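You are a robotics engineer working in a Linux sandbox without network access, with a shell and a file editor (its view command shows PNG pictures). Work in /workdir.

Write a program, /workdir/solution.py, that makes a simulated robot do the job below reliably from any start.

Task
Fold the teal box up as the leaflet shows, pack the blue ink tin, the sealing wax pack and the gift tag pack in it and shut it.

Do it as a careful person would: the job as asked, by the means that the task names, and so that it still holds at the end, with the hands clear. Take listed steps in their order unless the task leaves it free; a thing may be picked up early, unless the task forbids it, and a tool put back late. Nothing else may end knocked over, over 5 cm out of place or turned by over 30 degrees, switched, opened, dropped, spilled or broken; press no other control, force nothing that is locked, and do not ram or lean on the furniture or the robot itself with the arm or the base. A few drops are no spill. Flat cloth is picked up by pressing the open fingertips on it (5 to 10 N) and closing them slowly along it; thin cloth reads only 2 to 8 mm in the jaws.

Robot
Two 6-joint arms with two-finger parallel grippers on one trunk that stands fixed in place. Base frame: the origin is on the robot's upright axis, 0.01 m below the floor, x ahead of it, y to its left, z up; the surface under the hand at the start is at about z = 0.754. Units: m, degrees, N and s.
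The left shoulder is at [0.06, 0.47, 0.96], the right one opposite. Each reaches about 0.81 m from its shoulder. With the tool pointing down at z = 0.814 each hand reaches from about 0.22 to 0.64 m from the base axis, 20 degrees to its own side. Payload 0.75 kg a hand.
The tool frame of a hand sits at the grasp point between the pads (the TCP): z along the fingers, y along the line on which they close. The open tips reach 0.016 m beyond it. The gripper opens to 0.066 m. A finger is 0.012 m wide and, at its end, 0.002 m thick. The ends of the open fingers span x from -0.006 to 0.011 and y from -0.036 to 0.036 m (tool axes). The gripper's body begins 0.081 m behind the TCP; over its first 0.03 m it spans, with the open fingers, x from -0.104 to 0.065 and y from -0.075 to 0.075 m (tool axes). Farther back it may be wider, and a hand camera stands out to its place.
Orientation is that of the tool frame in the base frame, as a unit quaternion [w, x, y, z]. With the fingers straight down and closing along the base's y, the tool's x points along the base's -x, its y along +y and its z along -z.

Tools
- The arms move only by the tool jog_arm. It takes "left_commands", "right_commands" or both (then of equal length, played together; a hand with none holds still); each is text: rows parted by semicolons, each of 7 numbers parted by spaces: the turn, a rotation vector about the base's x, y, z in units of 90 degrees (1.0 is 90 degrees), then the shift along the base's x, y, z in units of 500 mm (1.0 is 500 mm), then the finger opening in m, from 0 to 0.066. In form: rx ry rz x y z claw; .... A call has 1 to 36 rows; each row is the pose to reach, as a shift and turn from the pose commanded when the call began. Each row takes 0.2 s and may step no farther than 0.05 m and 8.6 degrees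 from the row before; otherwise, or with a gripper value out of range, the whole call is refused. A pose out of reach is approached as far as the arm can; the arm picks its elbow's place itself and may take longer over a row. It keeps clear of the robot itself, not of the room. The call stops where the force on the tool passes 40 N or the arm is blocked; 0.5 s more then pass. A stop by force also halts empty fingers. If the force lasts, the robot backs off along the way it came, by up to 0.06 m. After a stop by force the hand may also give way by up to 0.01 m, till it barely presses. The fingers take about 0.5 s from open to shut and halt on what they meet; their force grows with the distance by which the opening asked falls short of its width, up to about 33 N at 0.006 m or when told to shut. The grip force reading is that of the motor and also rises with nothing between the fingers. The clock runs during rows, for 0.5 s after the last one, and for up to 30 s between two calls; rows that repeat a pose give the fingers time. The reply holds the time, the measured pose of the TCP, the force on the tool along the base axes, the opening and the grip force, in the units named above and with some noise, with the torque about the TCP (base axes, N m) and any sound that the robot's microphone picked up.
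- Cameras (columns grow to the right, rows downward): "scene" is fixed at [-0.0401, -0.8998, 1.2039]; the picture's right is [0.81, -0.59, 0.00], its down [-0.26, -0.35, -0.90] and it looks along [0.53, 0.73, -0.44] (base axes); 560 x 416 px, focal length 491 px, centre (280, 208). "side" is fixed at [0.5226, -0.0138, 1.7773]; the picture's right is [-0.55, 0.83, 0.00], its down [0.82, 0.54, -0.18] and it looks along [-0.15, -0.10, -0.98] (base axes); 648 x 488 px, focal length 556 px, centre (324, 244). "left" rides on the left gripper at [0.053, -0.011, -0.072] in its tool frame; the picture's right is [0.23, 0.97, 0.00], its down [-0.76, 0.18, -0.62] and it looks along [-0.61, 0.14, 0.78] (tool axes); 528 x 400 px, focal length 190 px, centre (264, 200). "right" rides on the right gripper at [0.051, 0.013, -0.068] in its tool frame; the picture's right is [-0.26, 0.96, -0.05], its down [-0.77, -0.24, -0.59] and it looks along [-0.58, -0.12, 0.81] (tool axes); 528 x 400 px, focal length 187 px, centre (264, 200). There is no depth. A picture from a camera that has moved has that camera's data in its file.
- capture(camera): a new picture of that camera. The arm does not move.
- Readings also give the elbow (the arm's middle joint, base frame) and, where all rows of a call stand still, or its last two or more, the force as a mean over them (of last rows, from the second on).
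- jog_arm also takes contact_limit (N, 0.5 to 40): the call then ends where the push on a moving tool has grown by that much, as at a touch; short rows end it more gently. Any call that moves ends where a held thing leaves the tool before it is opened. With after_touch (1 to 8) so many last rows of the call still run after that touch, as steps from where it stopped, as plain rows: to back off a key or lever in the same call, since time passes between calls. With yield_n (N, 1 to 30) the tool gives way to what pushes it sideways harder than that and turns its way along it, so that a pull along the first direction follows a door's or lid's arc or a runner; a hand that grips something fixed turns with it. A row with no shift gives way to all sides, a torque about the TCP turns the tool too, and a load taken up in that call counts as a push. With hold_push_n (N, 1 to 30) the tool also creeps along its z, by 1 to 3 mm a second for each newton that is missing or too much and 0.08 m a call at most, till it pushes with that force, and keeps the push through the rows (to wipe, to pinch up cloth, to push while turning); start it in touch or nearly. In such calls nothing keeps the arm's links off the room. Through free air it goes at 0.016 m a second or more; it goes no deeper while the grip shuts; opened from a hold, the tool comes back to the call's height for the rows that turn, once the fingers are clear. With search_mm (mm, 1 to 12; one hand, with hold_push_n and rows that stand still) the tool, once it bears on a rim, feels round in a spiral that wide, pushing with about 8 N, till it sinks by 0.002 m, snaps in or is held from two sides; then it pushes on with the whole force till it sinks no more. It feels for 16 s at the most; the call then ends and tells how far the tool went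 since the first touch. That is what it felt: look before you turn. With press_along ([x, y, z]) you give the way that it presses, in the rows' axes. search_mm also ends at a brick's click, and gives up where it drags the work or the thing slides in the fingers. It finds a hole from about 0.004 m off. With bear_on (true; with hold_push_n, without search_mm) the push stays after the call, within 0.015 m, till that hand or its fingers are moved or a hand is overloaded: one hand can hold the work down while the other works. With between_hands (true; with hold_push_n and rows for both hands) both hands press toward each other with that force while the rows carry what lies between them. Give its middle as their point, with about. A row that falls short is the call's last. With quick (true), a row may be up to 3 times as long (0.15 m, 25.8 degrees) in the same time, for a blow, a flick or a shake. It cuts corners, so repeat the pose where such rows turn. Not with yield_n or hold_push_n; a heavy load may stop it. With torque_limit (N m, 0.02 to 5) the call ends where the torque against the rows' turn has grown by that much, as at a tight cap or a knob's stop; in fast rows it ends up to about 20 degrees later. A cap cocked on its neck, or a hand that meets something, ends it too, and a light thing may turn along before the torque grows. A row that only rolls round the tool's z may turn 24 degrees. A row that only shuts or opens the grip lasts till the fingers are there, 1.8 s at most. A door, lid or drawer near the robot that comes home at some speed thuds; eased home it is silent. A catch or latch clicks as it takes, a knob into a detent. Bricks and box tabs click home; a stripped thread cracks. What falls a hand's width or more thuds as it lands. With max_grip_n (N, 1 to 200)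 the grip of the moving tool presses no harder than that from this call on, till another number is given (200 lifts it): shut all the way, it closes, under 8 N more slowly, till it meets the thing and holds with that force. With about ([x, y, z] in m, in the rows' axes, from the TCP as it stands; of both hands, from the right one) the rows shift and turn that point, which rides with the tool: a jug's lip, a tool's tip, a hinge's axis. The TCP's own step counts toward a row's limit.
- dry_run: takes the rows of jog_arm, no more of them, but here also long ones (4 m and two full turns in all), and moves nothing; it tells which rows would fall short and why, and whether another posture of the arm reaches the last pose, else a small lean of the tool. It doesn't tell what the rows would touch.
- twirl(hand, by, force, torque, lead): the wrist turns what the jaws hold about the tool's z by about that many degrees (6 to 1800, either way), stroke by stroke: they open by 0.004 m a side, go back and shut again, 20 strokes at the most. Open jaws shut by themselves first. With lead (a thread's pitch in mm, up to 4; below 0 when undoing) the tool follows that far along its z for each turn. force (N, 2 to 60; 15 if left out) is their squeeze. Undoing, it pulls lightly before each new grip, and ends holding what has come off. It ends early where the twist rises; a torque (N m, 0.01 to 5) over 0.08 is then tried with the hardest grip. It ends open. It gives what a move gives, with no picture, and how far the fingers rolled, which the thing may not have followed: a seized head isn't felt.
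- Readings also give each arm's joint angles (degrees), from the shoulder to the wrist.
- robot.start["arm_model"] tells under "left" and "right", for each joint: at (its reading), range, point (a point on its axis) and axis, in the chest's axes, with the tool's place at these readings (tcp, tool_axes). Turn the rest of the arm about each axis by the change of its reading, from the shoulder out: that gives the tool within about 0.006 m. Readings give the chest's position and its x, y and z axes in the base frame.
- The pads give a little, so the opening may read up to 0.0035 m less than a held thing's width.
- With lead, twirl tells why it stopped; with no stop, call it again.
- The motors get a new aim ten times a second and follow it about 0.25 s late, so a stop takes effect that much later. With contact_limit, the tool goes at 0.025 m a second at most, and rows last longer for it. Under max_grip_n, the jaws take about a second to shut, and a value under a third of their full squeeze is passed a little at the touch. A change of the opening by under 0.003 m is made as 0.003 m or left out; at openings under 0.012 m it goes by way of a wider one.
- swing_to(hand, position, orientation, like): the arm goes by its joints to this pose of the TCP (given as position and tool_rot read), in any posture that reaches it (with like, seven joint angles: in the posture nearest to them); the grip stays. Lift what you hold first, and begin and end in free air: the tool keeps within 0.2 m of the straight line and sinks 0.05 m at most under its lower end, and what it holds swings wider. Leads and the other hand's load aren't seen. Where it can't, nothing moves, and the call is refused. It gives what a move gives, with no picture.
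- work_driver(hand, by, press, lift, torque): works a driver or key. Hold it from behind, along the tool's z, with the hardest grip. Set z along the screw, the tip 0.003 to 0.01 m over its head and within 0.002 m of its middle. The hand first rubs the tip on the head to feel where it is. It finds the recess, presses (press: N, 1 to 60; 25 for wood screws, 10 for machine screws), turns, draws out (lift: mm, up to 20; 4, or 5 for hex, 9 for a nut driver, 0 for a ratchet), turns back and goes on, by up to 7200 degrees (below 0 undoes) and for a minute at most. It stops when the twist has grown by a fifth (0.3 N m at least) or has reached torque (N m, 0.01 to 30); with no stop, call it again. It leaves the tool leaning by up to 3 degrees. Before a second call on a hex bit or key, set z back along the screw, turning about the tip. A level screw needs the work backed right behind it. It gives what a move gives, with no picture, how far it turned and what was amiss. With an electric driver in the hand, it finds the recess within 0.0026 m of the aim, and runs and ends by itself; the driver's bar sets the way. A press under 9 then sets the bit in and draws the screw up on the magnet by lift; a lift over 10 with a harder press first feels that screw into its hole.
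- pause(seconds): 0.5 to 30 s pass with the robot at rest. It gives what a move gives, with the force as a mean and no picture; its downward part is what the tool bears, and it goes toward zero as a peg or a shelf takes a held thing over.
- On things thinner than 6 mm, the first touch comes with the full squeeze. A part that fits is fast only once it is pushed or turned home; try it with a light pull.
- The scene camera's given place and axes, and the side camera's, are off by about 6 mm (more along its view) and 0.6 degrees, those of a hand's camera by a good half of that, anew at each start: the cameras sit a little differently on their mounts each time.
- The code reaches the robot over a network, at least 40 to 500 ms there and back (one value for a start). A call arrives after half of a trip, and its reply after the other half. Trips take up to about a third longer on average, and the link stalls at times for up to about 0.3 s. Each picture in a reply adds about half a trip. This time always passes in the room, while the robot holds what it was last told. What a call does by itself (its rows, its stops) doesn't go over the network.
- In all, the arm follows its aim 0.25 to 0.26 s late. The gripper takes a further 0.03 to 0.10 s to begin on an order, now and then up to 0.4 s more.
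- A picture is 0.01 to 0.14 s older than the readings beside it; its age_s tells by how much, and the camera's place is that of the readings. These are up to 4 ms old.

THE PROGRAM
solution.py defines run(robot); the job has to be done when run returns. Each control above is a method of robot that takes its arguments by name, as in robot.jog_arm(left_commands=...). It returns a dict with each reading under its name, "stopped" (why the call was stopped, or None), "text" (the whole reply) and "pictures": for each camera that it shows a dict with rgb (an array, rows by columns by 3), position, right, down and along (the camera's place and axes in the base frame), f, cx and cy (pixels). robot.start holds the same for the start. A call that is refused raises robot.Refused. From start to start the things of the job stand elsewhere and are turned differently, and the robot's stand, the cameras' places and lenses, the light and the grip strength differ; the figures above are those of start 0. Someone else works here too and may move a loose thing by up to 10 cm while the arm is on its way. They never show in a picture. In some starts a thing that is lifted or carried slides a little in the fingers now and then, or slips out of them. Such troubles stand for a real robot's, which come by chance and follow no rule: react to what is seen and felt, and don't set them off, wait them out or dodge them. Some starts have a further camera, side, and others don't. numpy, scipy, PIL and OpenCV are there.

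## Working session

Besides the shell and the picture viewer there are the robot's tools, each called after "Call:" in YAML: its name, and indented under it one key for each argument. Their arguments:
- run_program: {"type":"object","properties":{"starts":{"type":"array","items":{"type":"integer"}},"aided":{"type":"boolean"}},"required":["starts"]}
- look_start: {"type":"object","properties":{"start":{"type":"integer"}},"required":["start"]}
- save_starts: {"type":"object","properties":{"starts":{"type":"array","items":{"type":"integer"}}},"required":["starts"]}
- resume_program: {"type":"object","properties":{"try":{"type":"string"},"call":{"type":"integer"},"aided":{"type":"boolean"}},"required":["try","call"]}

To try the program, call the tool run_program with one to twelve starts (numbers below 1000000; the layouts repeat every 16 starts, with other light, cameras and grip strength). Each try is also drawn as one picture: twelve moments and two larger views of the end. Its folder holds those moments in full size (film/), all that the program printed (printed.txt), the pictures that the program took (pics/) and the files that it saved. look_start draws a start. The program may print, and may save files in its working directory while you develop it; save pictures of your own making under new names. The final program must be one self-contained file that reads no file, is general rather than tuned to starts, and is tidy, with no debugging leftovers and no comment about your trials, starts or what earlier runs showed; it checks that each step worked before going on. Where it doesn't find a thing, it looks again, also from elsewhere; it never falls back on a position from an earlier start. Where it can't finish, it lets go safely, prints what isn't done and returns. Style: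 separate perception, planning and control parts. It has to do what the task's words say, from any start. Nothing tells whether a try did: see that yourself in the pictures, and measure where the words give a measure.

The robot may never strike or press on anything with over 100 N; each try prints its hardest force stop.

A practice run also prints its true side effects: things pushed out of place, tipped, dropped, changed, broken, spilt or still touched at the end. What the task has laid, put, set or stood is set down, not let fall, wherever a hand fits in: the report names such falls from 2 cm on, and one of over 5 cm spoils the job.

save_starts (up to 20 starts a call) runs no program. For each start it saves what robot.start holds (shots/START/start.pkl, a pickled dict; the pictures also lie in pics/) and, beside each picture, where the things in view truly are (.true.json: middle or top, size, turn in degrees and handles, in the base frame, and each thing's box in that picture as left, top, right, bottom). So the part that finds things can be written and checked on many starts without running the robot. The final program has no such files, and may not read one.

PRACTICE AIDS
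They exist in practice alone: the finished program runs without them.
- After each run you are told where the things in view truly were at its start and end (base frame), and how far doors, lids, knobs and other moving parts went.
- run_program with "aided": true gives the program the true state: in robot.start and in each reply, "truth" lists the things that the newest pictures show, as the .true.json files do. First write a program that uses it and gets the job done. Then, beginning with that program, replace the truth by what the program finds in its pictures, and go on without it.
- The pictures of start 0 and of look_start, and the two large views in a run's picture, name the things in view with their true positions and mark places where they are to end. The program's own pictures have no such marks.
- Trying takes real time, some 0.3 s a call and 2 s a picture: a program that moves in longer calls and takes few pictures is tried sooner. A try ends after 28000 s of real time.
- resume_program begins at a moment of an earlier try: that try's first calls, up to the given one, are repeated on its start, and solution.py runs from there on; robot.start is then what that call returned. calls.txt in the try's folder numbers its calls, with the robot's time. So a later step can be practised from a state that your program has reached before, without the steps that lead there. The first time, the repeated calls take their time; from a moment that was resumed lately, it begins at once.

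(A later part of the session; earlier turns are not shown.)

Call:
run_program:
  starts: [2,4,6,9,10,12,13,14,15]
  aided: true

```text
start 2: the program ran to its end; ended at 1591 s after 736 calls; force stops 0; side effects: none; picture: runs/073_start2/film.png
truly, at the start (base frame, m): teal box middle [0.352, -0.146, 0.738], turned -175.0 degrees; blue ink tin middle [0.332, 0.157, 0.75], turned 83.0 degrees; teal box inside top [0.352, -0.147, 0.74], turned -175.0 degrees; sealing wax pack middle [0.401, 0.175, 0.75], turned -64.0 degrees; gift tag pack middle [0.463, 0.219, 0.749], turned 37.0 degrees; picking tray middle [0.402, 0.184, 0.742], turned -70.0 degrees; teal box right side middle [0.232, -0.157, 0.738], turned to 0.0 degrees (shut 90.0, open 0.0); teal box right front ear middle [0.222, -0.049, 0.738], turned to -0.0 degrees (shut 90.0, open 0.0); teal box front wall middle [0.342, -0.038, 0.738], turned to -0.0 degrees (shut 90.0, open 0.0); teal box wall top middle [0.34, -0.008, 0.738], turned to -0.0 degrees (shut 90.0, open 0.0); teal box inner wall middle [0.337, 0.021, 0.738], turned to -0.0 degrees (shut 90.0, open 0.0); teal box right back ear middle [0.242, -0.264, 0.738], turned to 0.0 degrees (shut 90.0, open 0.0); teal box back wall middle [0.362, -0.254, 0.738], turned to -0.0 degrees (shut 90.0, open 0.0); teal box left side middle [0.472, -0.135, 0.738], turned to 0.0 degrees (shut 90.0, open 0.0); teal box left front ear middle [0.462, -0.028, 0.738], turned to -0.0 degrees (shut 90.0, open 0.0); teal box left back ear middle [0.482, -0.242, 0.738], turned to 0.0 degrees (shut 90.0, open 0.0)
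truly, at the end (base frame, m): teal box middle [0.391, 0.006, 0.738], turned -157.0 degrees; blue ink tin middle [0.354, 0.007, 0.749], turned -67.0 degrees; teal box inside top [0.392, 0.004, 0.74], turned -157.0 degrees; sealing wax pack middle [0.419, -0.037, 0.749], turned -158.0 degrees; gift tag pack middle [0.414, 0.037, 0.748], turned -67.0 degrees; picking tray middle [0.402, 0.184, 0.742], turned -70.0 degrees; teal box wall top middle [0.361, 0.078, 0.791], turned to 91.9 degrees (shut 90.0, open 0.0); teal box right back ear middle [0.362, -0.092, 0.765], turned to 89.5 degrees (shut 90.0, open 0.0); teal box left front ear middle [0.42, 0.103, 0.765], turned to 89.6 degrees (shut 90.0, open 0.0); teal box front wall middle [0.36, 0.081, 0.765], turned to 89.5 degrees (shut 90.0, open 0.0); teal box inner wall middle [0.362, 0.075, 0.765], turned to 88.6 degrees (shut 90.0, open 0.0); teal box lid flap middle [0.364, 0.071, 0.769], turned to 86.0 degrees (shut 90.0, open 0.0); box leaflet middle [0.647, -0.241, 0.869], turned -101.0 degrees; teal box back wall middle [0.424, -0.071, 0.765], turned to 87.6 degrees (shut 90.0, open 0.0); teal box right lid wing middle [0.312, -0.032, 0.771], turned to 93.9 degrees (shut 90.0, open 0.0); teal box right side middle [0.305, -0.031, 0.765], turned to 89.6 degrees (shut 90.0, open 0.0)
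truly, parts that move: teal box right side turns from 90 (shut) to 0 (open) degrees: 0 at the start, 0 to 147.7 on the way, 89.6 at the end; teal box right front ear turns from 90 (shut) to 0 (open) degrees: -0 at the start, -29.7 to 141.8 on the way, 89.6 at the end; teal box front wall turns from 90 (shut) to 0 (open) degrees: -0 at the start, -4.5 to 90.2 on the way, 89.5 at the end; teal box wall top turns from 90 (shut) to 0 (open) degrees: -0 at the start, -0.1 to 97.5 on the way, 91.9 at the end; teal box inner wall turns from 90 (shut) to 0 (open) degrees: -0 at the start, -0 to 108.3 on the way, 88.6 at the end; teal box right back ear turns from 90 (shut) to 0 (open) degrees: 0 at the start, -29.7 to 153.3 on the way, 89.5 at the end; teal box back wall turns from 90 (shut) to 0 (open) degrees: -0 at the start, -2.3 to 90.5 on the way, 87.6 at the end; teal box left side turns from 90 (shut) to 0 (open) degrees: 0 at the start, 0 to 145.4 on the way, 90.2 at the end
shut the lid |  -3 -2 1 w31 g0 F 0 -0 -4
  734 met 0.88 moved -0 2 0 err -2 -3 -0.5 BW 89/88 lid 92/92 LF 92/86
MARK call 735 t 1587.9

start 4: the program ran to its end; ended at 1615 s after 715 calls; force stops 0; side effects: none; picture: runs/073_start4/film.png
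truly, at the start (base frame, m): teal box middle [0.403, -0.13, 0.749], turned -171.0 degrees; blue ink tin middle [0.604, 0.186, 0.761], turned 173.0 degrees; teal box inside top [0.403, -0.132, 0.751], turned -171.0 degrees; sealing wax pack middle [0.493, 0.182, 0.761], turned -75.0 degrees; gift tag pack middle [0.409, 0.169, 0.761], turned -96.0 degrees; teal box right side middle [0.284, -0.149, 0.749], turned to 0.0 degrees (shut 90.0, open 0.0); teal box right front ear middle [0.267, -0.043, 0.749], turned to -0.0 degrees (shut 90.0, open 0.0); teal box front wall middle [0.386, -0.023, 0.749], turned to -0.0 degrees (shut 90.0, open 0.0); teal box right back ear middle [0.301, -0.255, 0.749], turned to 0.0 degrees (shut 90.0, open 0.0); teal box wall top middle [0.381, 0.006, 0.749], turned to -0.0 degrees (shut 90.0, open 0.0); teal box back wall middle [0.42, -0.237, 0.749], turned to -0.0 degrees (shut 90.0, open 0.0); picking tray middle [0.514, 0.173, 0.754], turned -92.0 degrees; teal box inner wall middle [0.376, 0.035, 0.749], turned to -0.0 degrees (shut 90.0, open 0.0); teal box left side middle [0.522, -0.111, 0.749], turned to 0.0 degrees (shut 90.0, open 0.0); teal box left front ear middle [0.505, -0.005, 0.749], turned to -0.0 degrees (shut 90.0, open 0.0); teal box left back ear middle [0.539, -0.217, 0.749], turned to 0.0 degrees (shut 90.0, open 0.0)
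truly, at the end (base frame, m): teal box middle [0.445, -0.012, 0.749], turned -161.0 degrees; blue ink tin middle [0.41, -0.003, 0.76], turned 111.0 degrees; sealing wax pack middle [0.472, -0.06, 0.759], turned 18.0 degrees; gift tag pack middle [0.476, 0.01, 0.759], turned -68.0 degrees; teal box right back ear middle [0.409, -0.107, 0.776], turned to 89.5 degrees (shut 90.0, open 0.0); picking tray middle [0.518, 0.17, 0.754], turned -92.0 degrees; teal box wall top middle [0.419, 0.062, 0.802], turned to 92.0 degrees (shut 90.0, open 0.0); teal box back wall middle [0.472, -0.09, 0.776], turned to 87.6 degrees (shut 90.0, open 0.0); teal box right lid wing middle [0.362, -0.045, 0.782], turned to 92.9 degrees (shut 90.0, open 0.0); teal box front wall middle [0.418, 0.065, 0.776], turned to 89.5 degrees (shut 90.0, open 0.0); teal box right side middle [0.356, -0.043, 0.776], turned to 89.9 degrees (shut 90.0, open 0.0); teal box inner wall middle [0.42, 0.059, 0.776], turned to 87.3 degrees (shut 90.0, open 0.0); teal box lid flap middle [0.422, 0.054, 0.78], turned to 87.2 degrees (shut 90.0, open 0.0); teal box left front ear middle [0.48, 0.083, 0.775], turned to 89.6 degrees (shut 90.0, open 0.0); teal box right front ear middle [0.358, 0.041, 0.776], turned to 89.6 degrees (shut 90.0, open 0.0)
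truly, parts that move: teal box right side turns from 90 (shut) to 0 (open) degrees: 0 at the start, 0 to 139 on the way, 89.9 at the end; teal box right front ear turns from 90 (shut) to 0 (open) degrees: -0 at the start, -9 to 141.8 on the way, 89.6 at the end; teal box front wall turns from 90 (shut) to 0 (open) degrees: -0 at the start, -3.7 to 90.3 on the way, 89.5 at the end; teal box right back ear turns from 90 (shut) to 0 (open) degrees: 0 at the start, -9 to 150.5 on the way, 89.5 at the end; teal box wall top turns from 90 (shut) to 0 (open) degrees: -0 at the start, -0.1 to 97.5 on the way, 92 at the end; teal box back wall turns from 90 (shut) to 0 (open) degrees: -0 at the start, -3.3 to 90.4 on the way, 87.6 at the end; teal box inner wall turns from 90 (shut) to 0 (open) degrees: -0 at the start, -0 to 109.6 on the way, 87.3 at the end; teal box left side turns from 90 (shut) to 0 (open) degrees: 0 at the start, 0 to 147.4 on the way, 90.4 at the end
shut the lid |  1 -0 -1 w31 g0 F -0 0 -3
  713 met 0.80 moved -1 1 -0 err -3 1 -0.1 BW 89/88 lid 91/92 LF 92/87
MARK call 714 t 1610.3

start 6: the program ran to its end; ended at 1530 s after 695 calls; force stops 0; side effects: none; picture: runs/073_start6/film.png
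truly, at the start (base frame, m): teal box middle [0.338, -0.087, 0.747], turned 179.0 degrees; blue ink tin middle [0.278, 0.371, 0.758], turned 64.0 degrees; teal box inside top [0.338, -0.089, 0.749], turned 179.0 degrees; sealing wax pack middle [0.282, 0.289, 0.76], turned -143.0 degrees; gift tag pack middle [0.306, 0.208, 0.758], turned -105.0 degrees; picking tray middle [0.306, 0.282, 0.752], turned 2.0 degrees; teal box front wall middle [0.34, 0.021, 0.747], turned to -0.0 degrees (shut 90.0, open 0.0); teal box wall top middle [0.341, 0.051, 0.747], turned to -0.0 degrees (shut 90.0, open 0.0); teal box inner wall middle [0.341, 0.08, 0.747], turned to -0.0 degrees (shut 90.0, open 0.0); teal box left side middle [0.459, -0.089, 0.747], turned to 0.0 degrees (shut 90.0, open 0.0); teal box left front ear middle [0.461, 0.018, 0.747], turned to -0.0 degrees (shut 90.0, open 0.0); teal box right side middle [0.218, -0.085, 0.747], turned to 0.0 degrees (shut 90.0, open 0.0); teal box right front ear middle [0.22, 0.022, 0.747], turned to -0.0 degrees (shut 90.0, open 0.0); teal box back wall middle [0.337, -0.195, 0.747], turned to -0.0 degrees (shut 90.0, open 0.0); box leaflet middle [0.61, -0.037, 0.878], turned -98.0 degrees; teal box left back ear middle [0.457, -0.197, 0.747], turned to 0.0 degrees (shut 90.0, open 0.0)
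truly, at the end (base frame, m): teal box middle [0.362, -0.041, 0.747], turned -167.0 degrees; blue ink tin middle [0.321, -0.03, 0.757], turned 102.0 degrees; teal box inside top [0.362, -0.042, 0.749], turned -167.0 degrees; sealing wax pack middle [0.38, -0.086, 0.758], turned 13.0 degrees; gift tag pack middle [0.39, -0.013, 0.757], turned 103.0 degrees; picking tray middle [0.304, 0.283, 0.752], turned 2.0 degrees; teal box right back ear middle [0.316, -0.132, 0.774], turned to 89.5 degrees (shut 90.0, open 0.0); teal box back wall middle [0.38, -0.121, 0.774], turned to 87.6 degrees (shut 90.0, open 0.0); teal box left back ear middle [0.442, -0.102, 0.774], turned to 89.5 degrees (shut 90.0, open 0.0); teal box right lid wing middle [0.276, -0.065, 0.78], turned to 91.9 degrees (shut 90.0, open 0.0); teal box wall top middle [0.344, 0.036, 0.8], turned to 92.1 degrees (shut 90.0, open 0.0); teal box right side middle [0.27, -0.062, 0.774], turned to 89.6 degrees (shut 90.0, open 0.0); teal box lid middle [0.363, -0.048, 0.8], turned to 92.5 degrees (shut 90.0, open 0.0); teal box front wall middle [0.343, 0.039, 0.774], turned to 89.5 degrees (shut 90.0, open 0.0); teal box left front ear middle [0.406, 0.051, 0.774], turned to 89.6 degrees (shut 90.0, open 0.0); teal box inner wall middle [0.344, 0.033, 0.774], turned to 88.1 degrees (shut 90.0, open 0.0)
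truly, parts that move: teal box front wall turns from 90 (shut) to 0 (open) degrees: -0 at the start, -5.1 to 90.3 on the way, 89.5 at the end; teal box wall top turns from 90 (shut) to 0 (open) degrees: -0 at the start, -0.1 to 97.5 on the way, 92.1 at the end; teal box inner wall turns from 90 (shut) to 0 (open) degrees: -0 at the start, -0 to 110.3 on the way, 88.1 at the end; teal box left side turns from 90 (shut) to 0 (open) degrees: 0 at the start, 0 to 150.7 on the way, 90.1 at the end; teal box left front ear turns from 90 (shut) to 0 (open) degrees: -0 at the start, -47.3 to 141.5 on the way, 89.6 at the end; teal box right side turns from 90 (shut) to 0 (open) degrees: 0 at the start, 0 to 141.5 on the way, 89.6 at the end; teal box right front ear turns from 90 (shut) to 0 (open) degrees: -0 at the start, -16 to 142.3 on the way, 89.6 at the end; teal box back wall turns from 90 (shut) to 0 (open) degrees: -0 at the start, -1.7 to 90.5 on the way, 87.6 at the end
shut the lid | l e -1 -0 0 w30 g0 F 0 1 -4
  693 met 0.82 moved -0 2 0 err -1 5 0.7 BW 89/88 lid 92/92 LF 92/86
MARK call 694 t 1526.3

start 9: the program ran to its end; ended at 1504 s after 741 calls; force stops 2, the hardest at 55 N; side effects: none; picture: runs/073_start9/film.png
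truly, at the start (base frame, m): teal box middle [0.362, -0.08, 0.746], turned 177.0 degrees; blue ink tin middle [0.417, 0.364, 0.758], turned -131.0 degrees; teal box inside top [0.362, -0.082, 0.748], turned 177.0 degrees; sealing wax pack middle [0.404, 0.287, 0.757], turned -38.0 degrees; gift tag pack middle [0.366, 0.241, 0.759], turned -41.0 degrees; picking tray middle [0.404, 0.287, 0.751], turned 153.0 degrees; teal box front wall middle [0.367, 0.028, 0.746], turned to -0.0 degrees (shut 90.0, open 0.0); teal box right side middle [0.241, -0.074, 0.746], turned to 0.0 degrees (shut 90.0, open 0.0); teal box wall top middle [0.368, 0.058, 0.746], turned to -0.0 degrees (shut 90.0, open 0.0); teal box right front ear middle [0.247, 0.033, 0.746], turned to -0.0 degrees (shut 90.0, open 0.0); teal box back wall middle [0.357, -0.188, 0.746], turned to -0.0 degrees (shut 90.0, open 0.0); teal box left side middle [0.482, -0.086, 0.746], turned to 0.0 degrees (shut 90.0, open 0.0); teal box inner wall middle [0.37, 0.087, 0.746], turned to -0.0 degrees (shut 90.0, open 0.0); teal box left front ear middle [0.487, 0.021, 0.746], turned to -0.0 degrees (shut 90.0, open 0.0); teal box right back ear middle [0.236, -0.182, 0.746], turned to 0.0 degrees (shut 90.0, open 0.0); teal box left back ear middle [0.477, -0.194, 0.746], turned to 0.0 degrees (shut 90.0, open 0.0)
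truly, at the end (base frame, m): teal box middle [0.409, -0.014, 0.746], turned -156.0 degrees; blue ink tin middle [0.366, -0.01, 0.757], turned 114.0 degrees; teal box inside top [0.409, -0.016, 0.748], turned -156.0 degrees; sealing wax pack middle [0.436, -0.053, 0.757], turned 25.0 degrees; gift tag pack middle [0.431, 0.015, 0.758], turned -65.0 degrees; picking tray middle [0.404, 0.287, 0.751], turned 153.0 degrees; teal box right back ear middle [0.382, -0.112, 0.773], turned to 89.5 degrees (shut 90.0, open 0.0); teal box wall top middle [0.376, 0.057, 0.799], turned to 92.2 degrees (shut 90.0, open 0.0); teal box left front ear middle [0.435, 0.084, 0.773], turned to 89.6 degrees (shut 90.0, open 0.0); teal box back wall middle [0.443, -0.09, 0.773], turned to 87.6 degrees (shut 90.0, open 0.0); teal box front wall middle [0.375, 0.06, 0.773], turned to 89.5 degrees (shut 90.0, open 0.0); teal box right lid wing middle [0.33, -0.054, 0.779], turned to 92.8 degrees (shut 90.0, open 0.0); teal box right side middle [0.323, -0.053, 0.773], turned to 90.3 degrees (shut 90.0, open 0.0); teal box inner wall middle [0.378, 0.054, 0.773], turned to 87.5 degrees (shut 90.0, open 0.0); teal box lid flap middle [0.38, 0.05, 0.777], turned to 86.7 degrees (shut 90.0, open 0.0); box leaflet middle [0.655, -0.203, 0.878], turned -88.0 degrees
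truly, parts that move: teal box front wall turns from 90 (shut) to 0 (open) degrees: -0 at the start, -6.5 to 90 on the way, 89.5 at the end; teal box right side turns from 90 (shut) to 0 (open) degrees: 0 at the start, 0 to 146.8 on the way, 90.3 at the end; teal box wall top turns from 90 (shut) to 0 (open) degrees: -0 at the start, -0.1 to 97.6 on the way, 92.2 at the end; teal box right front ear turns from 90 (shut) to 0 (open) degrees: -0 at the start, -31 to 141.8 on the way, 89.6 at the end; teal box back wall turns from 90 (shut) to 0 (open) degrees: -0 at the start, -2.4 to 90.5 on the way, 87.6 at the end; teal box left side turns from 90 (shut) to 0 (open) degrees: 0 at the start, 0 to 145.1 on the way, 90.1 at the end; teal box inner wall turns from 90 (shut) to 0 (open) degrees: -0 at the start, -0 to 109.5 on the way, 87.5 at the end; teal box left front ear turns from 90 (shut) to 0 (open) degrees: -0 at the start, -24.2 to 140.4 on the way, 89.6 at the end
shut the lid |  e -3 -0 -1 w31 g0 F -0 0 -3
  739 met 0.84 moved -1 4 0 err 1 4 0.2 BW 88/88 lid 92/92 LF 92/87
MARK call 740 t 1500.4

start 10: the program ran to its end; ended at 379 s after 212 calls; force stops 2, the hardest at 40 N; side effects: order box lid is still touched; picture: runs/073_start10/film.png
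truly, at the start (base frame, m): teal box middle [0.377, -0.246, 0.746], turned 176.0 degrees; blue ink tin middle [0.42, 0.008, 0.757], turned -63.0 degrees; teal box inside top [0.377, -0.248, 0.748], turned 176.0 degrees; sealing wax pack middle [0.436, 0.101, 0.757], turned -63.0 degrees; gift tag pack middle [0.483, 0.195, 0.758], turned 155.0 degrees; picking tray middle [0.449, 0.101, 0.751], turned -27.0 degrees; teal box back wall middle [0.369, -0.354, 0.746], turned to -0.0 degrees (shut 90.0, open 0.0); teal box left side middle [0.498, -0.255, 0.746], turned to 0.0 degrees (shut 90.0, open 0.0); teal box front wall middle [0.385, -0.138, 0.746], turned to -0.0 degrees (shut 90.0, open 0.0); teal box right side middle [0.257, -0.238, 0.746], turned to 0.0 degrees (shut 90.0, open 0.0); teal box left back ear middle [0.49, -0.362, 0.746], turned to 0.0 degrees (shut 90.0, open 0.0); teal box wall top middle [0.387, -0.109, 0.746], turned to -0.0 degrees (shut 90.0, open 0.0); teal box inner wall middle [0.389, -0.079, 0.746], turned to -0.0 degrees (shut 90.0, open 0.0); teal box left front ear middle [0.505, -0.148, 0.746], turned to -0.0 degrees (shut 90.0, open 0.0); teal box right back ear middle [0.249, -0.345, 0.746], turned to 0.0 degrees (shut 90.0, open 0.0); teal box right front ear middle [0.265, -0.13, 0.746], turned to -0.0 degrees (shut 90.0, open 0.0)
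truly, at the end (base frame, m): teal box middle [0.385, -0.49, 0.797], turned 135.0 degrees; blue ink tin middle [0.42, 0.008, 0.757], turned -63.0 degrees; teal box inside top [0.385, -0.491, 0.798], turned 135.0 degrees; sealing wax pack middle [0.436, 0.101, 0.757], turned -63.0 degrees; gift tag pack middle [0.483, 0.195, 0.758], turned 155.0 degrees; teal box right side middle [0.318, -0.418, 0.857], turned to 43.6 degrees (shut 90.0, open 0.0); teal box right back ear middle [0.245, -0.496, 0.868], turned to -0.3 degrees (shut 90.0, open 0.0); teal box right front ear middle [0.391, -0.34, 0.845], turned to -0.2 degrees (shut 90.0, open 0.0); teal box back wall middle [0.314, -0.569, 0.813], turned to 9.6 degrees (shut 90.0, open 0.0); teal box front wall middle [0.459, -0.411, 0.786], turned to 0.9 degrees (shut 90.0, open 0.0); teal box right lid wing middle [0.166, -0.568, 0.849], turned to -0.2 degrees (shut 90.0, open 0.0); teal box wall top middle [0.479, -0.389, 0.783], turned to 0.9 degrees (shut 90.0, open 0.0); teal box inner wall middle [0.5, -0.368, 0.781], turned to 0.9 degrees (shut 90.0, open 0.0); teal box left side middle [0.457, -0.558, 0.785], turned to 85.9 degrees (shut 90.0, open 0.0); teal box lid middle [0.24, -0.638, 0.808], turned to -25.5 degrees (shut 90.0, open 0.0); teal box left back ear middle [0.388, -0.64, 0.794], turned to -13.1 degrees (shut 90.0, open 0.0)
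truly, parts that move: teal box back wall turns from 90 (shut) to 0 (open) degrees: -0 at the start, -1.5 to 9.6 on the way, 9.6 at the end; teal box left side turns from 90 (shut) to 0 (open) degrees: 0 at the start, 0 to 146.7 on the way, 85.9 at the end; teal box front wall turns from 90 (shut) to 0 (open) degrees: -0 at the start, -0 to 0.9 on the way, 0.9 at the end; teal box right side turns from 90 (shut) to 0 (open) degrees: 0 at the start, 0 to 90.2 on the way, 43.6 at the end; teal box left back ear turns from 90 (shut) to 0 (open) degrees: 0 at the start, -27.9 to 0 on the way, -13.1 at the end; teal box wall top turns from 90 (shut) to 0 (open) degrees: -0 at the start, -0 to 0.9 on the way, 0.9 at the end; teal box inner wall turns from 90 (shut) to 0 (open) degrees: -0 at the start, -0 to 0.9 on the way, 0.9 at the end; teal box left front ear turns from 90 (shut) to 0 (open) degrees: -0 at the start, -27.9 to -0 on the way, -9.6 at the end
fold the sides up | 6/44
  210 met 0.16 moved -10 10 -5 err 9 -1 0.2 BW 0/10 lid 0/-26 FBE 0/-13 NS 69/44

FAILED the box can't be made out

start 12: the program ran to its end; ended at 237 s after 132 calls; force stops 2, the hardest at 45 N; side effects: order box is still touched; order box flap is still touched; order box right dust is still touched; order box left dust is still touched; picture: runs/073_start12/film.png
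truly, at the start (base frame, m): teal box middle [0.487, -0.076, 0.744], turned -171.0 degrees; blue ink tin middle [0.481, 0.382, 0.756], turned -6.0 degrees; teal box inside top [0.488, -0.078, 0.746], turned -171.0 degrees; sealing wax pack middle [0.515, 0.318, 0.755], turned -175.0 degrees; gift tag pack middle [0.491, 0.237, 0.755], turned 157.0 degrees; picking tray middle [0.501, 0.322, 0.749], turned -176.0 degrees; teal box right front ear middle [0.351, 0.011, 0.744], turned to -0.0 degrees (shut 90.0, open 0.0); teal box right side middle [0.368, -0.095, 0.744], turned to 0.0 degrees (shut 90.0, open 0.0); teal box front wall middle [0.47, 0.031, 0.744], turned to -0.0 degrees (shut 90.0, open 0.0); teal box right back ear middle [0.385, -0.202, 0.744], turned to 0.0 degrees (shut 90.0, open 0.0); teal box wall top middle [0.465, 0.06, 0.744], turned to -0.0 degrees (shut 90.0, open 0.0); brewer water tank middle [0.742, 0.416, 0.843], turned 54.0 degrees; teal box inner wall middle [0.461, 0.089, 0.744], turned to -0.0 degrees (shut 90.0, open 0.0); teal box back wall middle [0.505, -0.183, 0.744], turned to -0.0 degrees (shut 90.0, open 0.0); teal box right lid wing middle [0.413, -0.306, 0.744], turned to 0.0 degrees (shut 90.0, open 0.0); teal box left front ear middle [0.589, 0.049, 0.744], turned to -0.0 degrees (shut 90.0, open 0.0)
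truly, at the end (base frame, m): teal box middle [0.314, -0.476, 1.083], turned 99.0 degrees; blue ink tin middle [0.481, 0.382, 0.756], turned -6.0 degrees; teal box inside top [0.312, -0.475, 1.084], turned 99.0 degrees; sealing wax pack middle [0.515, 0.318, 0.755], turned -175.0 degrees; gift tag pack middle [0.491, 0.237, 0.755], turned 157.0 degrees; teal box right side middle [0.307, -0.414, 0.984], turned to 32.3 degrees (shut 90.0, open 0.0); teal box right front ear middle [0.414, -0.413, 0.977], turned to -0.0 degrees (shut 90.0, open 0.0); teal box right back ear middle [0.199, -0.416, 0.99], turned to 0.0 degrees (shut 90.0, open 0.0); teal box back wall middle [0.206, -0.473, 1.092], turned to 11.3 degrees (shut 90.0, open 0.0); teal box front wall middle [0.422, -0.474, 1.077], turned to 0.2 degrees (shut 90.0, open 0.0); teal box wall top middle [0.452, -0.473, 1.075], turned to 0.1 degrees (shut 90.0, open 0.0); teal box inner wall middle [0.481, -0.473, 1.073], turned to 0.1 degrees (shut 90.0, open 0.0); teal box right lid wing middle [0.096, -0.411, 1.007], turned to -0.9 degrees (shut 90.0, open 0.0); teal box left side middle [0.321, -0.527, 1.193], turned to -0.6 degrees (shut 90.0, open 0.0); teal box lid middle [0.106, -0.457, 1.107], turned to -0.1 degrees (shut 90.0, open 0.0); teal box left front ear middle [0.429, -0.524, 1.186], turned to 0.7 degrees (shut 90.0, open 0.0)
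truly, parts that move: teal box right front ear turns from 90 (shut) to 0 (open) degrees: -0 at the start, -0 to -0 on the way, -0 at the end; teal box right side turns from 90 (shut) to 0 (open) degrees: 0 at the start, 0 to 68.6 on the way, 32.3 at the end; teal box front wall turns from 90 (shut) to 0 (open) degrees: -0 at the start, -0 to 0.8 on the way, 0.2 at the end; teal box right back ear turns from 90 (shut) to 0 (open) degrees: 0 at the start, 0 to 0 on the way, 0 at the end; teal box wall top turns from 90 (shut) to 0 (open) degrees: -0 at the start, -0 to 0.1 on the way, 0.1 at the end; teal box inner wall turns from 90 (shut) to 0 (open) degrees: -0 at the start, -0 to 0.1 on the way, 0.1 at the end; teal box back wall turns from 90 (shut) to 0 (open) degrees: -0 at the start, -7 to 19.7 on the way, 11.3 at the end; teal box right lid wing turns from 90 (shut) to 0 (open) degrees: 0 at the start, -1.2 to 0.1 on the way, -0.9 at the end
fold the sides up | 0/-24 NS 73/32
  130 met 0.15 moved -110 -109 44 err -29 131 170.7 lid 0/-24 NS 28/32

FAILED the box can't be made out

start 13: the program ran to its end; ended at 1655 s after 727 calls; force stops 0; side effects: none; picture: runs/073_start13/film.png
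truly, at the start (base frame, m): teal box middle [0.271, 0.004, 0.754], turned -173.0 degrees; blue ink tin middle [0.447, 0.282, 0.766], turned -120.0 degrees; teal box inside top [0.272, 0.002, 0.756], turned -173.0 degrees; sealing wax pack middle [0.374, 0.307, 0.767], turned -139.0 degrees; gift tag pack middle [0.291, 0.353, 0.766], turned -3.0 degrees; teal box front wall middle [0.258, 0.111, 0.754], turned to -0.0 degrees (shut 90.0, open 0.0); teal box left side middle [0.391, 0.019, 0.754], turned to 0.0 degrees (shut 90.0, open 0.0); teal box wall top middle [0.254, 0.141, 0.754], turned to -0.0 degrees (shut 90.0, open 0.0); teal box left front ear middle [0.377, 0.126, 0.754], turned to -0.0 degrees (shut 90.0, open 0.0); teal box back wall middle [0.285, -0.104, 0.754], turned to -0.0 degrees (shut 90.0, open 0.0); teal box inner wall middle [0.25, 0.17, 0.754], turned to -0.0 degrees (shut 90.0, open 0.0); teal box right side middle [0.152, -0.012, 0.754], turned to 0.0 degrees (shut 90.0, open 0.0); teal box left back ear middle [0.405, -0.087, 0.754], turned to 0.0 degrees (shut 90.0, open 0.0); dish soap middle [0.537, 0.461, 0.865], turned 168.0 degrees; teal box right back ear middle [0.166, -0.118, 0.754], turned to 0.0 degrees (shut 90.0, open 0.0); picking tray middle [0.364, 0.313, 0.759], turned 62.0 degrees
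truly, at the end (base frame, m): teal box middle [0.331, -0.074, 0.754], turned -164.0 degrees; blue ink tin middle [0.291, -0.068, 0.765], turned 106.0 degrees; sealing wax pack middle [0.352, -0.121, 0.765], turned 16.0 degrees; gift tag pack middle [0.358, -0.047, 0.765], turned 106.0 degrees; picking tray middle [0.364, 0.313, 0.759], turned 62.0 degrees; dish soap middle [0.537, 0.461, 0.865], turned 168.0 degrees; teal box right back ear middle [0.289, -0.167, 0.781], turned to 89.4 degrees (shut 90.0, open 0.0); teal box back wall middle [0.353, -0.154, 0.781], turned to 87.6 degrees (shut 90.0, open 0.0); teal box left back ear middle [0.414, -0.132, 0.781], turned to 89.5 degrees (shut 90.0, open 0.0); teal box right lid wing middle [0.247, -0.102, 0.787], turned to 93.7 degrees (shut 90.0, open 0.0); teal box lid middle [0.333, -0.081, 0.807], turned to 92.4 degrees (shut 90.0, open 0.0); teal box right side middle [0.24, -0.1, 0.781], turned to 89.3 degrees (shut 90.0, open 0.0); teal box left lid wing middle [0.416, -0.054, 0.787], turned to 96.2 degrees (shut 90.0, open 0.0); teal box left side middle [0.421, -0.049, 0.781], turned to 90.4 degrees (shut 90.0, open 0.0); spray bottle middle [0.714, 0.39, 0.888], turned -74.0 degrees
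truly, parts that move: teal box front wall turns from 90 (shut) to 0 (open) degrees: -0 at the start, -1.4 to 90.4 on the way, 89.5 at the end; teal box left side turns from 90 (shut) to 0 (open) degrees: 0 at the start, 0 to 146.7 on the way, 90.4 at the end; teal box wall top turns from 90 (shut) to 0 (open) degrees: -0 at the start, -0.1 to 98.1 on the way, 90.9 at the end; teal box left front ear turns from 90 (shut) to 0 (open) degrees: -0 at the start, -27.9 to 141.8 on the way, 89.6 at the end; teal box back wall turns from 90 (shut) to 0 (open) degrees: -0 at the start, -1.7 to 90.5 on the way, 87.6 at the end; teal box inner wall turns from 90 (shut) to 0 (open) degrees: -0 at the start, -0 to 110.2 on the way, 88.3 at the end; teal box right side turns from 90 (shut) to 0 (open) degrees: 0 at the start, 0 to 143.1 on the way, 89.3 at the end; teal box left back ear turns from 90 (shut) to 0 (open) degrees: 0 at the start, -27.9 to 150.1 on the way, 89.5 at the end
shut the lid |  -3 -1 0 w31 g0 F -1 1 -4
  725 met 0.86 moved -1 -0 0 err -3 1 -0.2 BW 89/88 lid 90/92 LF 92/87
MARK call 726 t 1650.9

start 14: the program ran to its end; ended at 1282 s after 616 calls; force stops 1, the hardest at 59 N; side effects: none; picture: runs/073_start14/film.png
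truly, at the start (base frame, m): teal box middle [0.393, -0.114, 0.753], turned 177.0 degrees; blue ink tin middle [0.44, 0.197, 0.765], turned 164.0 degrees; teal box inside top [0.393, -0.116, 0.755], turned 177.0 degrees; sealing wax pack middle [0.513, 0.197, 0.765], turned -92.0 degrees; gift tag pack middle [0.596, 0.165, 0.764], turned -107.0 degrees; teal box right side middle [0.272, -0.108, 0.753], turned to 0.0 degrees (shut 90.0, open 0.0); teal box front wall middle [0.398, -0.006, 0.753], turned to -0.0 degrees (shut 90.0, open 0.0); teal box right front ear middle [0.277, -0.001, 0.753], turned to -0.0 degrees (shut 90.0, open 0.0); teal box wall top middle [0.399, 0.024, 0.753], turned to -0.0 degrees (shut 90.0, open 0.0); teal box back wall middle [0.388, -0.222, 0.753], turned to -0.0 degrees (shut 90.0, open 0.0); teal box right back ear middle [0.267, -0.216, 0.753], turned to 0.0 degrees (shut 90.0, open 0.0); teal box inner wall middle [0.4, 0.054, 0.753], turned to -0.0 degrees (shut 90.0, open 0.0); picking tray middle [0.517, 0.175, 0.758], turned -106.0 degrees; teal box left side middle [0.513, -0.119, 0.753], turned to 0.0 degrees (shut 90.0, open 0.0); teal box left front ear middle [0.518, -0.012, 0.753], turned to -0.0 degrees (shut 90.0, open 0.0); teal box left back ear middle [0.508, -0.227, 0.753], turned to 0.0 degrees (shut 90.0, open 0.0)
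truly, at the end (base frame, m): teal box middle [0.413, -0.02, 0.753], turned -150.0 degrees; blue ink tin middle [0.371, -0.018, 0.764], turned 121.0 degrees; teal box inside top [0.414, -0.021, 0.755], turned -150.0 degrees; sealing wax pack middle [0.444, -0.058, 0.764], turned 30.0 degrees; gift tag pack middle [0.596, 0.165, 0.764], turned -107.0 degrees; teal box right lid wing middle [0.421, -0.21, 0.856], turned to 91.1 degrees (shut 90.0, open 0.0); teal box lid flap middle [0.534, -0.228, 0.91], turned to 39.7 degrees (shut 90.0, open 0.0); teal box lid middle [0.503, -0.175, 0.838], turned to -0.1 degrees (shut 90.0, open 0.0); teal box right back ear middle [0.396, -0.12, 0.78], turned to 90.8 degrees (shut 90.0, open 0.0); box leaflet middle [0.651, -0.281, 0.884], turned -96.0 degrees; picking tray middle [0.517, 0.175, 0.758], turned -106.0 degrees; teal box right side middle [0.332, -0.067, 0.78], turned to 89.9 degrees (shut 90.0, open 0.0); teal box wall top middle [0.373, 0.048, 0.806], turned to 92.5 degrees (shut 90.0, open 0.0); teal box back wall middle [0.464, -0.108, 0.771], turned to 41.1 degrees (shut 90.0, open 0.0); teal box left front ear middle [0.429, 0.08, 0.78], turned to 89.6 degrees (shut 90.0, open 0.0); teal box left lid wing middle [0.574, -0.121, 0.856], turned to 92.2 degrees (shut 90.0, open 0.0)
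truly, parts that move: teal box right side turns from 90 (shut) to 0 (open) degrees: 0 at the start, 0 to 148.8 on the way, 89.9 at the end; teal box front wall turns from 90 (shut) to 0 (open) degrees: -0 at the start, -4.9 to 90.3 on the way, 89.5 at the end; teal box right front ear turns from 90 (shut) to 0 (open) degrees: -0 at the start, -33.8 to 142 on the way, 89.6 at the end; teal box wall top turns from 90 (shut) to 0 (open) degrees: -0 at the start, -0.2 to 97.6 on the way, 92.5 at the end; teal box back wall turns from 90 (shut) to 0 (open) degrees: -0 at the start, -2.2 to 41.7 on the way, 41.1 at the end; teal box right back ear turns from 90 (shut) to 0 (open) degrees: 0 at the start, -33.7 to 153.7 on the way, 90.8 at the end; teal box inner wall turns from 90 (shut) to 0 (open) degrees: -0 at the start, -0 to 110 on the way, 86.7 at the end; teal box left side turns from 90 (shut) to 0 (open) degrees: 0 at the start, 0 to 149 on the way, 90.2 at the end
pack the gift tag pack | 614 pack met 0.95 moved -1 -2 -2 size [84. 46. 18.] err [ 0. -9. -2.] -0
 [l1 -31]
FAILED the hands have no room for it

start 15: the program ran to its end; ended at 1853 s after 765 calls; force stops 2, the hardest at 40 N; side effects: none; picture: runs/073_start15/film.png
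truly, at the start (base frame, m): teal box middle [0.361, -0.152, 0.754], turned 168.0 degrees; blue ink tin middle [0.455, 0.283, 0.765], turned 53.0 degrees; teal box inside top [0.361, -0.153, 0.755], turned 168.0 degrees; sealing wax pack middle [0.445, 0.186, 0.765], turned -13.0 degrees; gift tag pack middle [0.422, 0.103, 0.765], turned 16.0 degrees; picking tray middle [0.438, 0.206, 0.758], turned -8.0 degrees; teal box inner wall middle [0.397, 0.012, 0.754], turned to -0.0 degrees (shut 90.0, open 0.0); teal box wall top middle [0.391, -0.017, 0.754], turned to -0.0 degrees (shut 90.0, open 0.0); teal box right side middle [0.244, -0.126, 0.754], turned to 0.0 degrees (shut 90.0, open 0.0); teal box right front ear middle [0.267, -0.021, 0.754], turned to -0.0 degrees (shut 90.0, open 0.0); teal box front wall middle [0.384, -0.046, 0.754], turned to -0.0 degrees (shut 90.0, open 0.0); teal box right back ear middle [0.221, -0.231, 0.754], turned to 0.0 degrees (shut 90.0, open 0.0); teal box back wall middle [0.338, -0.258, 0.754], turned to -0.0 degrees (shut 90.0, open 0.0); brewer water tank middle [0.722, 0.244, 0.852], turned -68.0 degrees; teal box left front ear middle [0.502, -0.072, 0.754], turned to -0.0 degrees (shut 90.0, open 0.0); teal box left side middle [0.479, -0.177, 0.754], turned to 0.0 degrees (shut 90.0, open 0.0)
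truly, at the end (base frame, m): teal box middle [0.337, -0.042, 0.754], turned -160.0 degrees; blue ink tin middle [0.3, -0.037, 0.764], turned -70.0 degrees; teal box inside top [0.338, -0.043, 0.755], turned -160.0 degrees; sealing wax pack middle [0.365, -0.084, 0.764], turned -160.0 degrees; gift tag pack middle [0.36, -0.014, 0.764], turned -70.0 degrees; teal box lid flap middle [0.406, -0.23, 0.926], turned to 44.8 degrees (shut 90.0, open 0.0); teal box right lid wing middle [0.307, -0.215, 0.851], turned to 94.2 degrees (shut 90.0, open 0.0); teal box lid middle [0.395, -0.2, 0.839], turned to 41.2 degrees (shut 90.0, open 0.0); teal box left lid wing middle [0.471, -0.156, 0.851], turned to 97.8 degrees (shut 90.0, open 0.0); picking tray middle [0.439, 0.21, 0.758], turned -8.0 degrees; teal box right back ear middle [0.303, -0.137, 0.78], turned to 90.5 degrees (shut 90.0, open 0.0); box leaflet middle [0.61, -0.293, 0.885], turned -108.0 degrees; teal box back wall middle [0.374, -0.142, 0.763], turned to 19.6 degrees (shut 90.0, open 0.0); teal box right side middle [0.249, -0.074, 0.78], turned to 89.9 degrees (shut 90.0, open 0.0); teal box left back ear middle [0.425, -0.093, 0.78], turned to 90.0 degrees (shut 90.0, open 0.0); teal box wall top middle [0.31, 0.032, 0.807], turned to 93.5 degrees (shut 90.0, open 0.0)
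truly, parts that move: teal box inner wall turns from 90 (shut) to 0 (open) degrees: -0 at the start, -0 to 109.8 on the way, 85.7 at the end; teal box wall top turns from 90 (shut) to 0 (open) degrees: -0 at the start, -0.2 to 97.5 on the way, 93.5 at the end; teal box right side turns from 90 (shut) to 0 (open) degrees: 0 at the start, 0 to 142.5 on the way, 89.9 at the end; teal box right front ear turns from 90 (shut) to 0 (open) degrees: -0 at the start, -17.8 to 141.1 on the way, 89.6 at the end; teal box front wall turns from 90 (shut) to 0 (open) degrees: -0 at the start, -1.9 to 90 on the way, 89.5 at the end; teal box right back ear turns from 90 (shut) to 0 (open) degrees: 0 at the start, -17.7 to 152.8 on the way, 90.5 at the end; teal box back wall turns from 90 (shut) to 0 (open) degrees: -0 at the start, -8.7 to 90.5 on the way, 19.6 at the end; teal box left front ear turns from 90 (shut) to 0 (open) degrees: -0 at the start, -28.2 to 142.5 on the way, 89.6 at the end
shut the lid | ed -2 -56 0 err 2 -52 0.6 BW 49/20
  763 met 0.26 moved 2 -7 1 err 4 -59 1.3 BW 49/20

FAILED the box can't be made out
```

```bash
cd /workdir && ./sum 073 -m && ./strokes 073
```

```text
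073_start2 fb:0 @50|s:12+1s L-20 !3 @187|fbe:1 @203|nbe:1+1s @227|ffe:1+1s @251|nfe:1+1s @276|sfw:1+1s @304|lfw:1 @364|lw:11+2s !2 @497|lf:4 @538|bw:1+1s @562|pbit:1 @585|pswp:1+1s @619|pgtp:1 @642|sl:3+1s L1 @735 => ok 1587.9
073_start4 fb:0 @51|s:10+2s @173|fbe:1 @189|nbe:1 @205|ffe:1 @221|nfe:1+1s @247|sfw:1 @266|lfw:1+1s @340|lw:10+2s !2 @462|lf:4 @503|bw:1+1s @528|pbit:1 @553|pswp:1+1s @588|pgtp:1+1s @624|sl:3+1s @714 => ok 1610.3
073_start6 fb:0 @50|s:11+1s L-25 !4 @179|fbe:2+1s @219|nbe:1 @235|ffe:2 @265|nfe:1 @280|sfw:1 @298|lfw:1+1s @372|lw:11+2s !2 @503|lf:3 !1 @535|bw:1 @550|pbit:1 @576|pswp:1+1s @611|pgtp:1 @636|sl:2+1s L6 @694 => ok 1526.3
073_start9 fb:0 @51|s:12+2s L-17 !6 @203|fbe:1 @219|nbe:2 !1 @250|ffe:1+1s @275|nfe:1+1s @301|sfw:1 @320|lfw:1+1s @396|lw:11+2s @528|lf:4 @569|bw:1+1s @598|pbit:1 @622|pswp:1+1s @658|pgtp:1 @682|sl:2+1s L7 @740 => ok 1500.4
073_start10 fb:0 @51|s:11+1s L-4 !4 => the box can't be made out 86.5
073_start12 fb:0 @50|s:3+2s L-67 !2 => the box can't be made out 89.8
073_start13 fb:0 @51|s:13+5s L-63 !4 @241|fbe:1 @256|nbe:1 @272|ffe:1 @287|nfe:1 @302|sfw:1+1s @329|lfw:1+1s @403|lw:10+3s !1 @533|lf:4 !1 @576|bw:1+1s @602|pbit:1 @626|pswp:1 @651|pgtp:1 @675|sl:2 L7 @726 => ok 1650.9
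073_start14 fb:0 @50|s:11+1s L5 !2 @176|fbe:1 @192|nbe:2 !1 @227|ffe:1 @242|nfe:1+1s @267|sfw:1 @286|lfw:1+1s @361|lw:10+2s L7 @482|lf:4 !1 @525|bw:1+1s @549|pbit:1 @573|pswp:1+1s @609|pgtp:0 L-31 => the hands have no room for it 1265.9
073_start15 fb:0 @50|s:13+1s L-3 !3 @204|fbe:1 @220|nbe:1+1s @245|ffe:1 @261|nfe:1+1s @286|sfw:1 @309|lfw:1 L2 @369|lw:11+2s L7 @499|lf:6 !2 @565|bw:1+1s @589|pbit:1 @612|pswp:1+1s @647|pgtp:1 @670|sl:1+4s L-3 !1 => the box can't be made out 1658.9
start2  |FS r10: 14 27 53 64 84 87 |fwing r6: 15 24 52 64 96 |nwing r7: 0 17 27 41 59 95 |LF r6: 8 20 34 49
start4  |FS r18: 14 r14: 25 r10: 42 61 88 |fwing r6: 15 23 38 58 97 |nwing r7: 18 27 42 60 94 |LF r6: 16 21 34 48
start6  |FS r10: 17 28 49 61 88 |fwing r8: 14 23 50 69 r6: 95 |nwing r7: 16 25 32 53 61 93 |LF r6: 16 32 46
start9  |FS r14: 14 r10: 25 34 56 86 |NS r11: 17 |fwing r8: 10 r6: 23 49 63 96 |nwing r7: 18 27 33 37 57 94 |LF r6: 17 25 r10: 34 r6: 46
start10  |FS r10: 12 17 28 36 57 84 88
start12  |NS r11: 12 r13: 25
start13  |FS l1: 16 26 32 31 l5: 55 l9: 65 r10: 87 |fwing r6: 16 25 41 60 97 |nwing r7: 19 29 48 61 94 |LF r10: 17 25 33 49
start14  |NS r11: 17 29 40 r13: 58 84 |FS r10: 16 26 36 57 84 89 |fwing r8: 8 18 26 r6: 55 93 |nwing r7: 18 27 34 56 91 |LF r6: 16 24 38 46
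start15  |FS r10: 11 24 33 57 87 |fwing r8: 10 20 42 r6: 63 98 |nwing r11: 10 r7: 22 31 46 61 94 |LF r6: 0 1 12 24 44 50
```

```bash
cd /workdir && for s in 12 10; do echo "--- $s"; W=170 ./seg 073 $s 'sides'; done
```

```text
--- 12
== fold the sides up: [r19 -67] [r16 -7] [r11 25 -> 480 -160 -5] [r4 25] 53 glimpse 0.76 moved 0 0 0 err -4 3 0.0
 60 met 0.79 moved -13 18 14 err -4 4 -0.0
 [r11 16] 62 glimpse 0.83 moved 0 1 0 err -5 5 0.1
 71 met 0.75 moved 8 2 -1 err -5 3 0.1 NS 10/12
 [r13 24] 73 glimpse 0.76 moved 0 2 0 err -5 5 0.2
 82 met 0.74 moved 10 2 -1 err -4 4 -0.0 NS 25/25
 [r11 25 -> 480 -220 -5] [r4 25] 84 glimpse 0.76 moved 0 0 0 err -4 4 -0.2
 91 met 0.77 moved -13 23 12 err -4 4 -0.0
 [r11 12] 93 glimpse 0.73 moved 0 1 0 err -4 5 0.1
 ! 96 stopped in row 4 (right hand): the force on the tool passed its limit at 40 N 
 ! 101 stopped in row 19 (right hand): the force on the tool passed its limit at 45 N 
 108 met 0.09 moved 120 41 7 err 62 5 -10.8 BW 0/11 lid 0/-26 NS 19/33
 112 met 0.05 moved 112 136 5 err 240 55 -13.4 BW 0/11 lid 0/-26 NS 19/33
 126 met 0.02 moved -234 0 5 err -84 -215 145.4 lid 0/-24 NS 73/32
 130 met 0.15 moved -110 -109 44 err -29 131 170.7 lid 0/-24 NS 28/32

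FAILED the box can't be made out
--- 10
== fold the sides up: [r10 25] [r19 -4] [r10 25] 54 glimpse 0.73 moved 1 -1 0 err -3 -1 -0.3
 63 met 0.85 moved -5 -3 0 err -3 0 -0.1 FS 11/12
 [r10 24] 65 glimpse 0.82 moved 0 0 0 err -3 0 -0.3
 ! 69 stopped in row 11 (right hand): the force on the tool passed its limit at 40 N 
 78 met 0.87 moved -5 -1 0 err -3 0 -0.3 FS 16/17
 [r10 24] 80 glimpse 0.79 moved 0 0 0 err -3 0 -0.2
 89 met 0.86 moved -10 -3 0 err -3 0 -0.1 FS 26/28
 [r10 23] 91 glimpse 0.73 moved 0 0 0 err -3 0 -0.1
 98 met 0.84 moved -16 -3 1 err -4 0 -0.2 FS 36/36
 [r10 22] 100 glimpse 0.72 moved 0 0 0 err -4 0 -0.2
 107 met 0.81 moved -5 -3 1 err -4 0 -0.2 FS 57/57
 [r10 24] 109 glimpse 0.92 moved 0 0 0 err -4 0 -0.2
 117 met 0.87 moved -5 -3 0 err -4 0 -0.4 FS 84/84
 [r10 22] 119 glimpse 0.91 moved 0 0 0 err -4 1 -0.5
 ! 123 stopped in row 1 (right hand): the held thing left the tool
 130 met 0.79 moved -5 -3 1 err -4 0 -0.2 FS 87/88 FFE -2/-13 FBE 0/-13
 [r11 25 -> 405 -260 -15] [r8 25] 132 glimpse 0.66 moved 0 1 0 err -4 1 -0.3 FFE -2/-13 FBE 0/-13
 139 met 0.80 moved 0 1 0 err -4 -1 -0.2 FFE -2/-13 FBE 0/-13
 [r11 25] 141 glimpse 0.82 moved 1 1 0 err -4 0 0.1 FFE -2/-13 FBE 0/-13
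 150 met 0.78 moved 0 2 0 err -4 -1 -0.4 FFE -2/-13 FBE 0/-13 NS 6/9
 [r11 25] 152 glimpse 0.80 moved 0 1 0 err -4 0 -0.3 FFE -2/-13
 161 met 0.79 moved 5 1 0 err -4 -1 -0.3 FFE -2/-13 FBE 0/-13 NS 19/21
 [r11 25] 163 glimpse 0.74 moved 0 0 0 err -4 0 -0.2 FFE -2/-13 FBE 0/-13
 172 met 0.79 moved 4 0 0 err -4 -1 -0.2 FFE -2/-13 FBE 0/-13 NS 29/30
 [r11 25] 174 glimpse 0.77 moved 0 1 0 err -4 0 -0.2 FFE -2/-13 FBE 0/-13
 ! 176 stopped in row 12 (right hand): the held thing left the tool
 ! 179 stopped in row 3 (right hand): the force on the tool passed its limit at 40 N 
 ! 185 heard: thud
 188 met 0.10 moved 60 -239 -37 err 28 5 -7.3 BW 0/10 FFE -2/-10 NS 48/44
 192 met 0.10 moved 39 -237 -48 err 9 -3 -18.8 BW 0/10 FFE -2/-10 NS 53/44
 206 met 0.17 moved 44 -250 -24 err 20 -11 5.0 BW 0/10 FFE -2/-10 NS 56/44
 210 met 0.16 moved -10 10 -5 err 9 -1 0.2 BW 0/10 lid 0/-26 FBE 0/-13 NS 69/44

FAILED the box can't be made out
```

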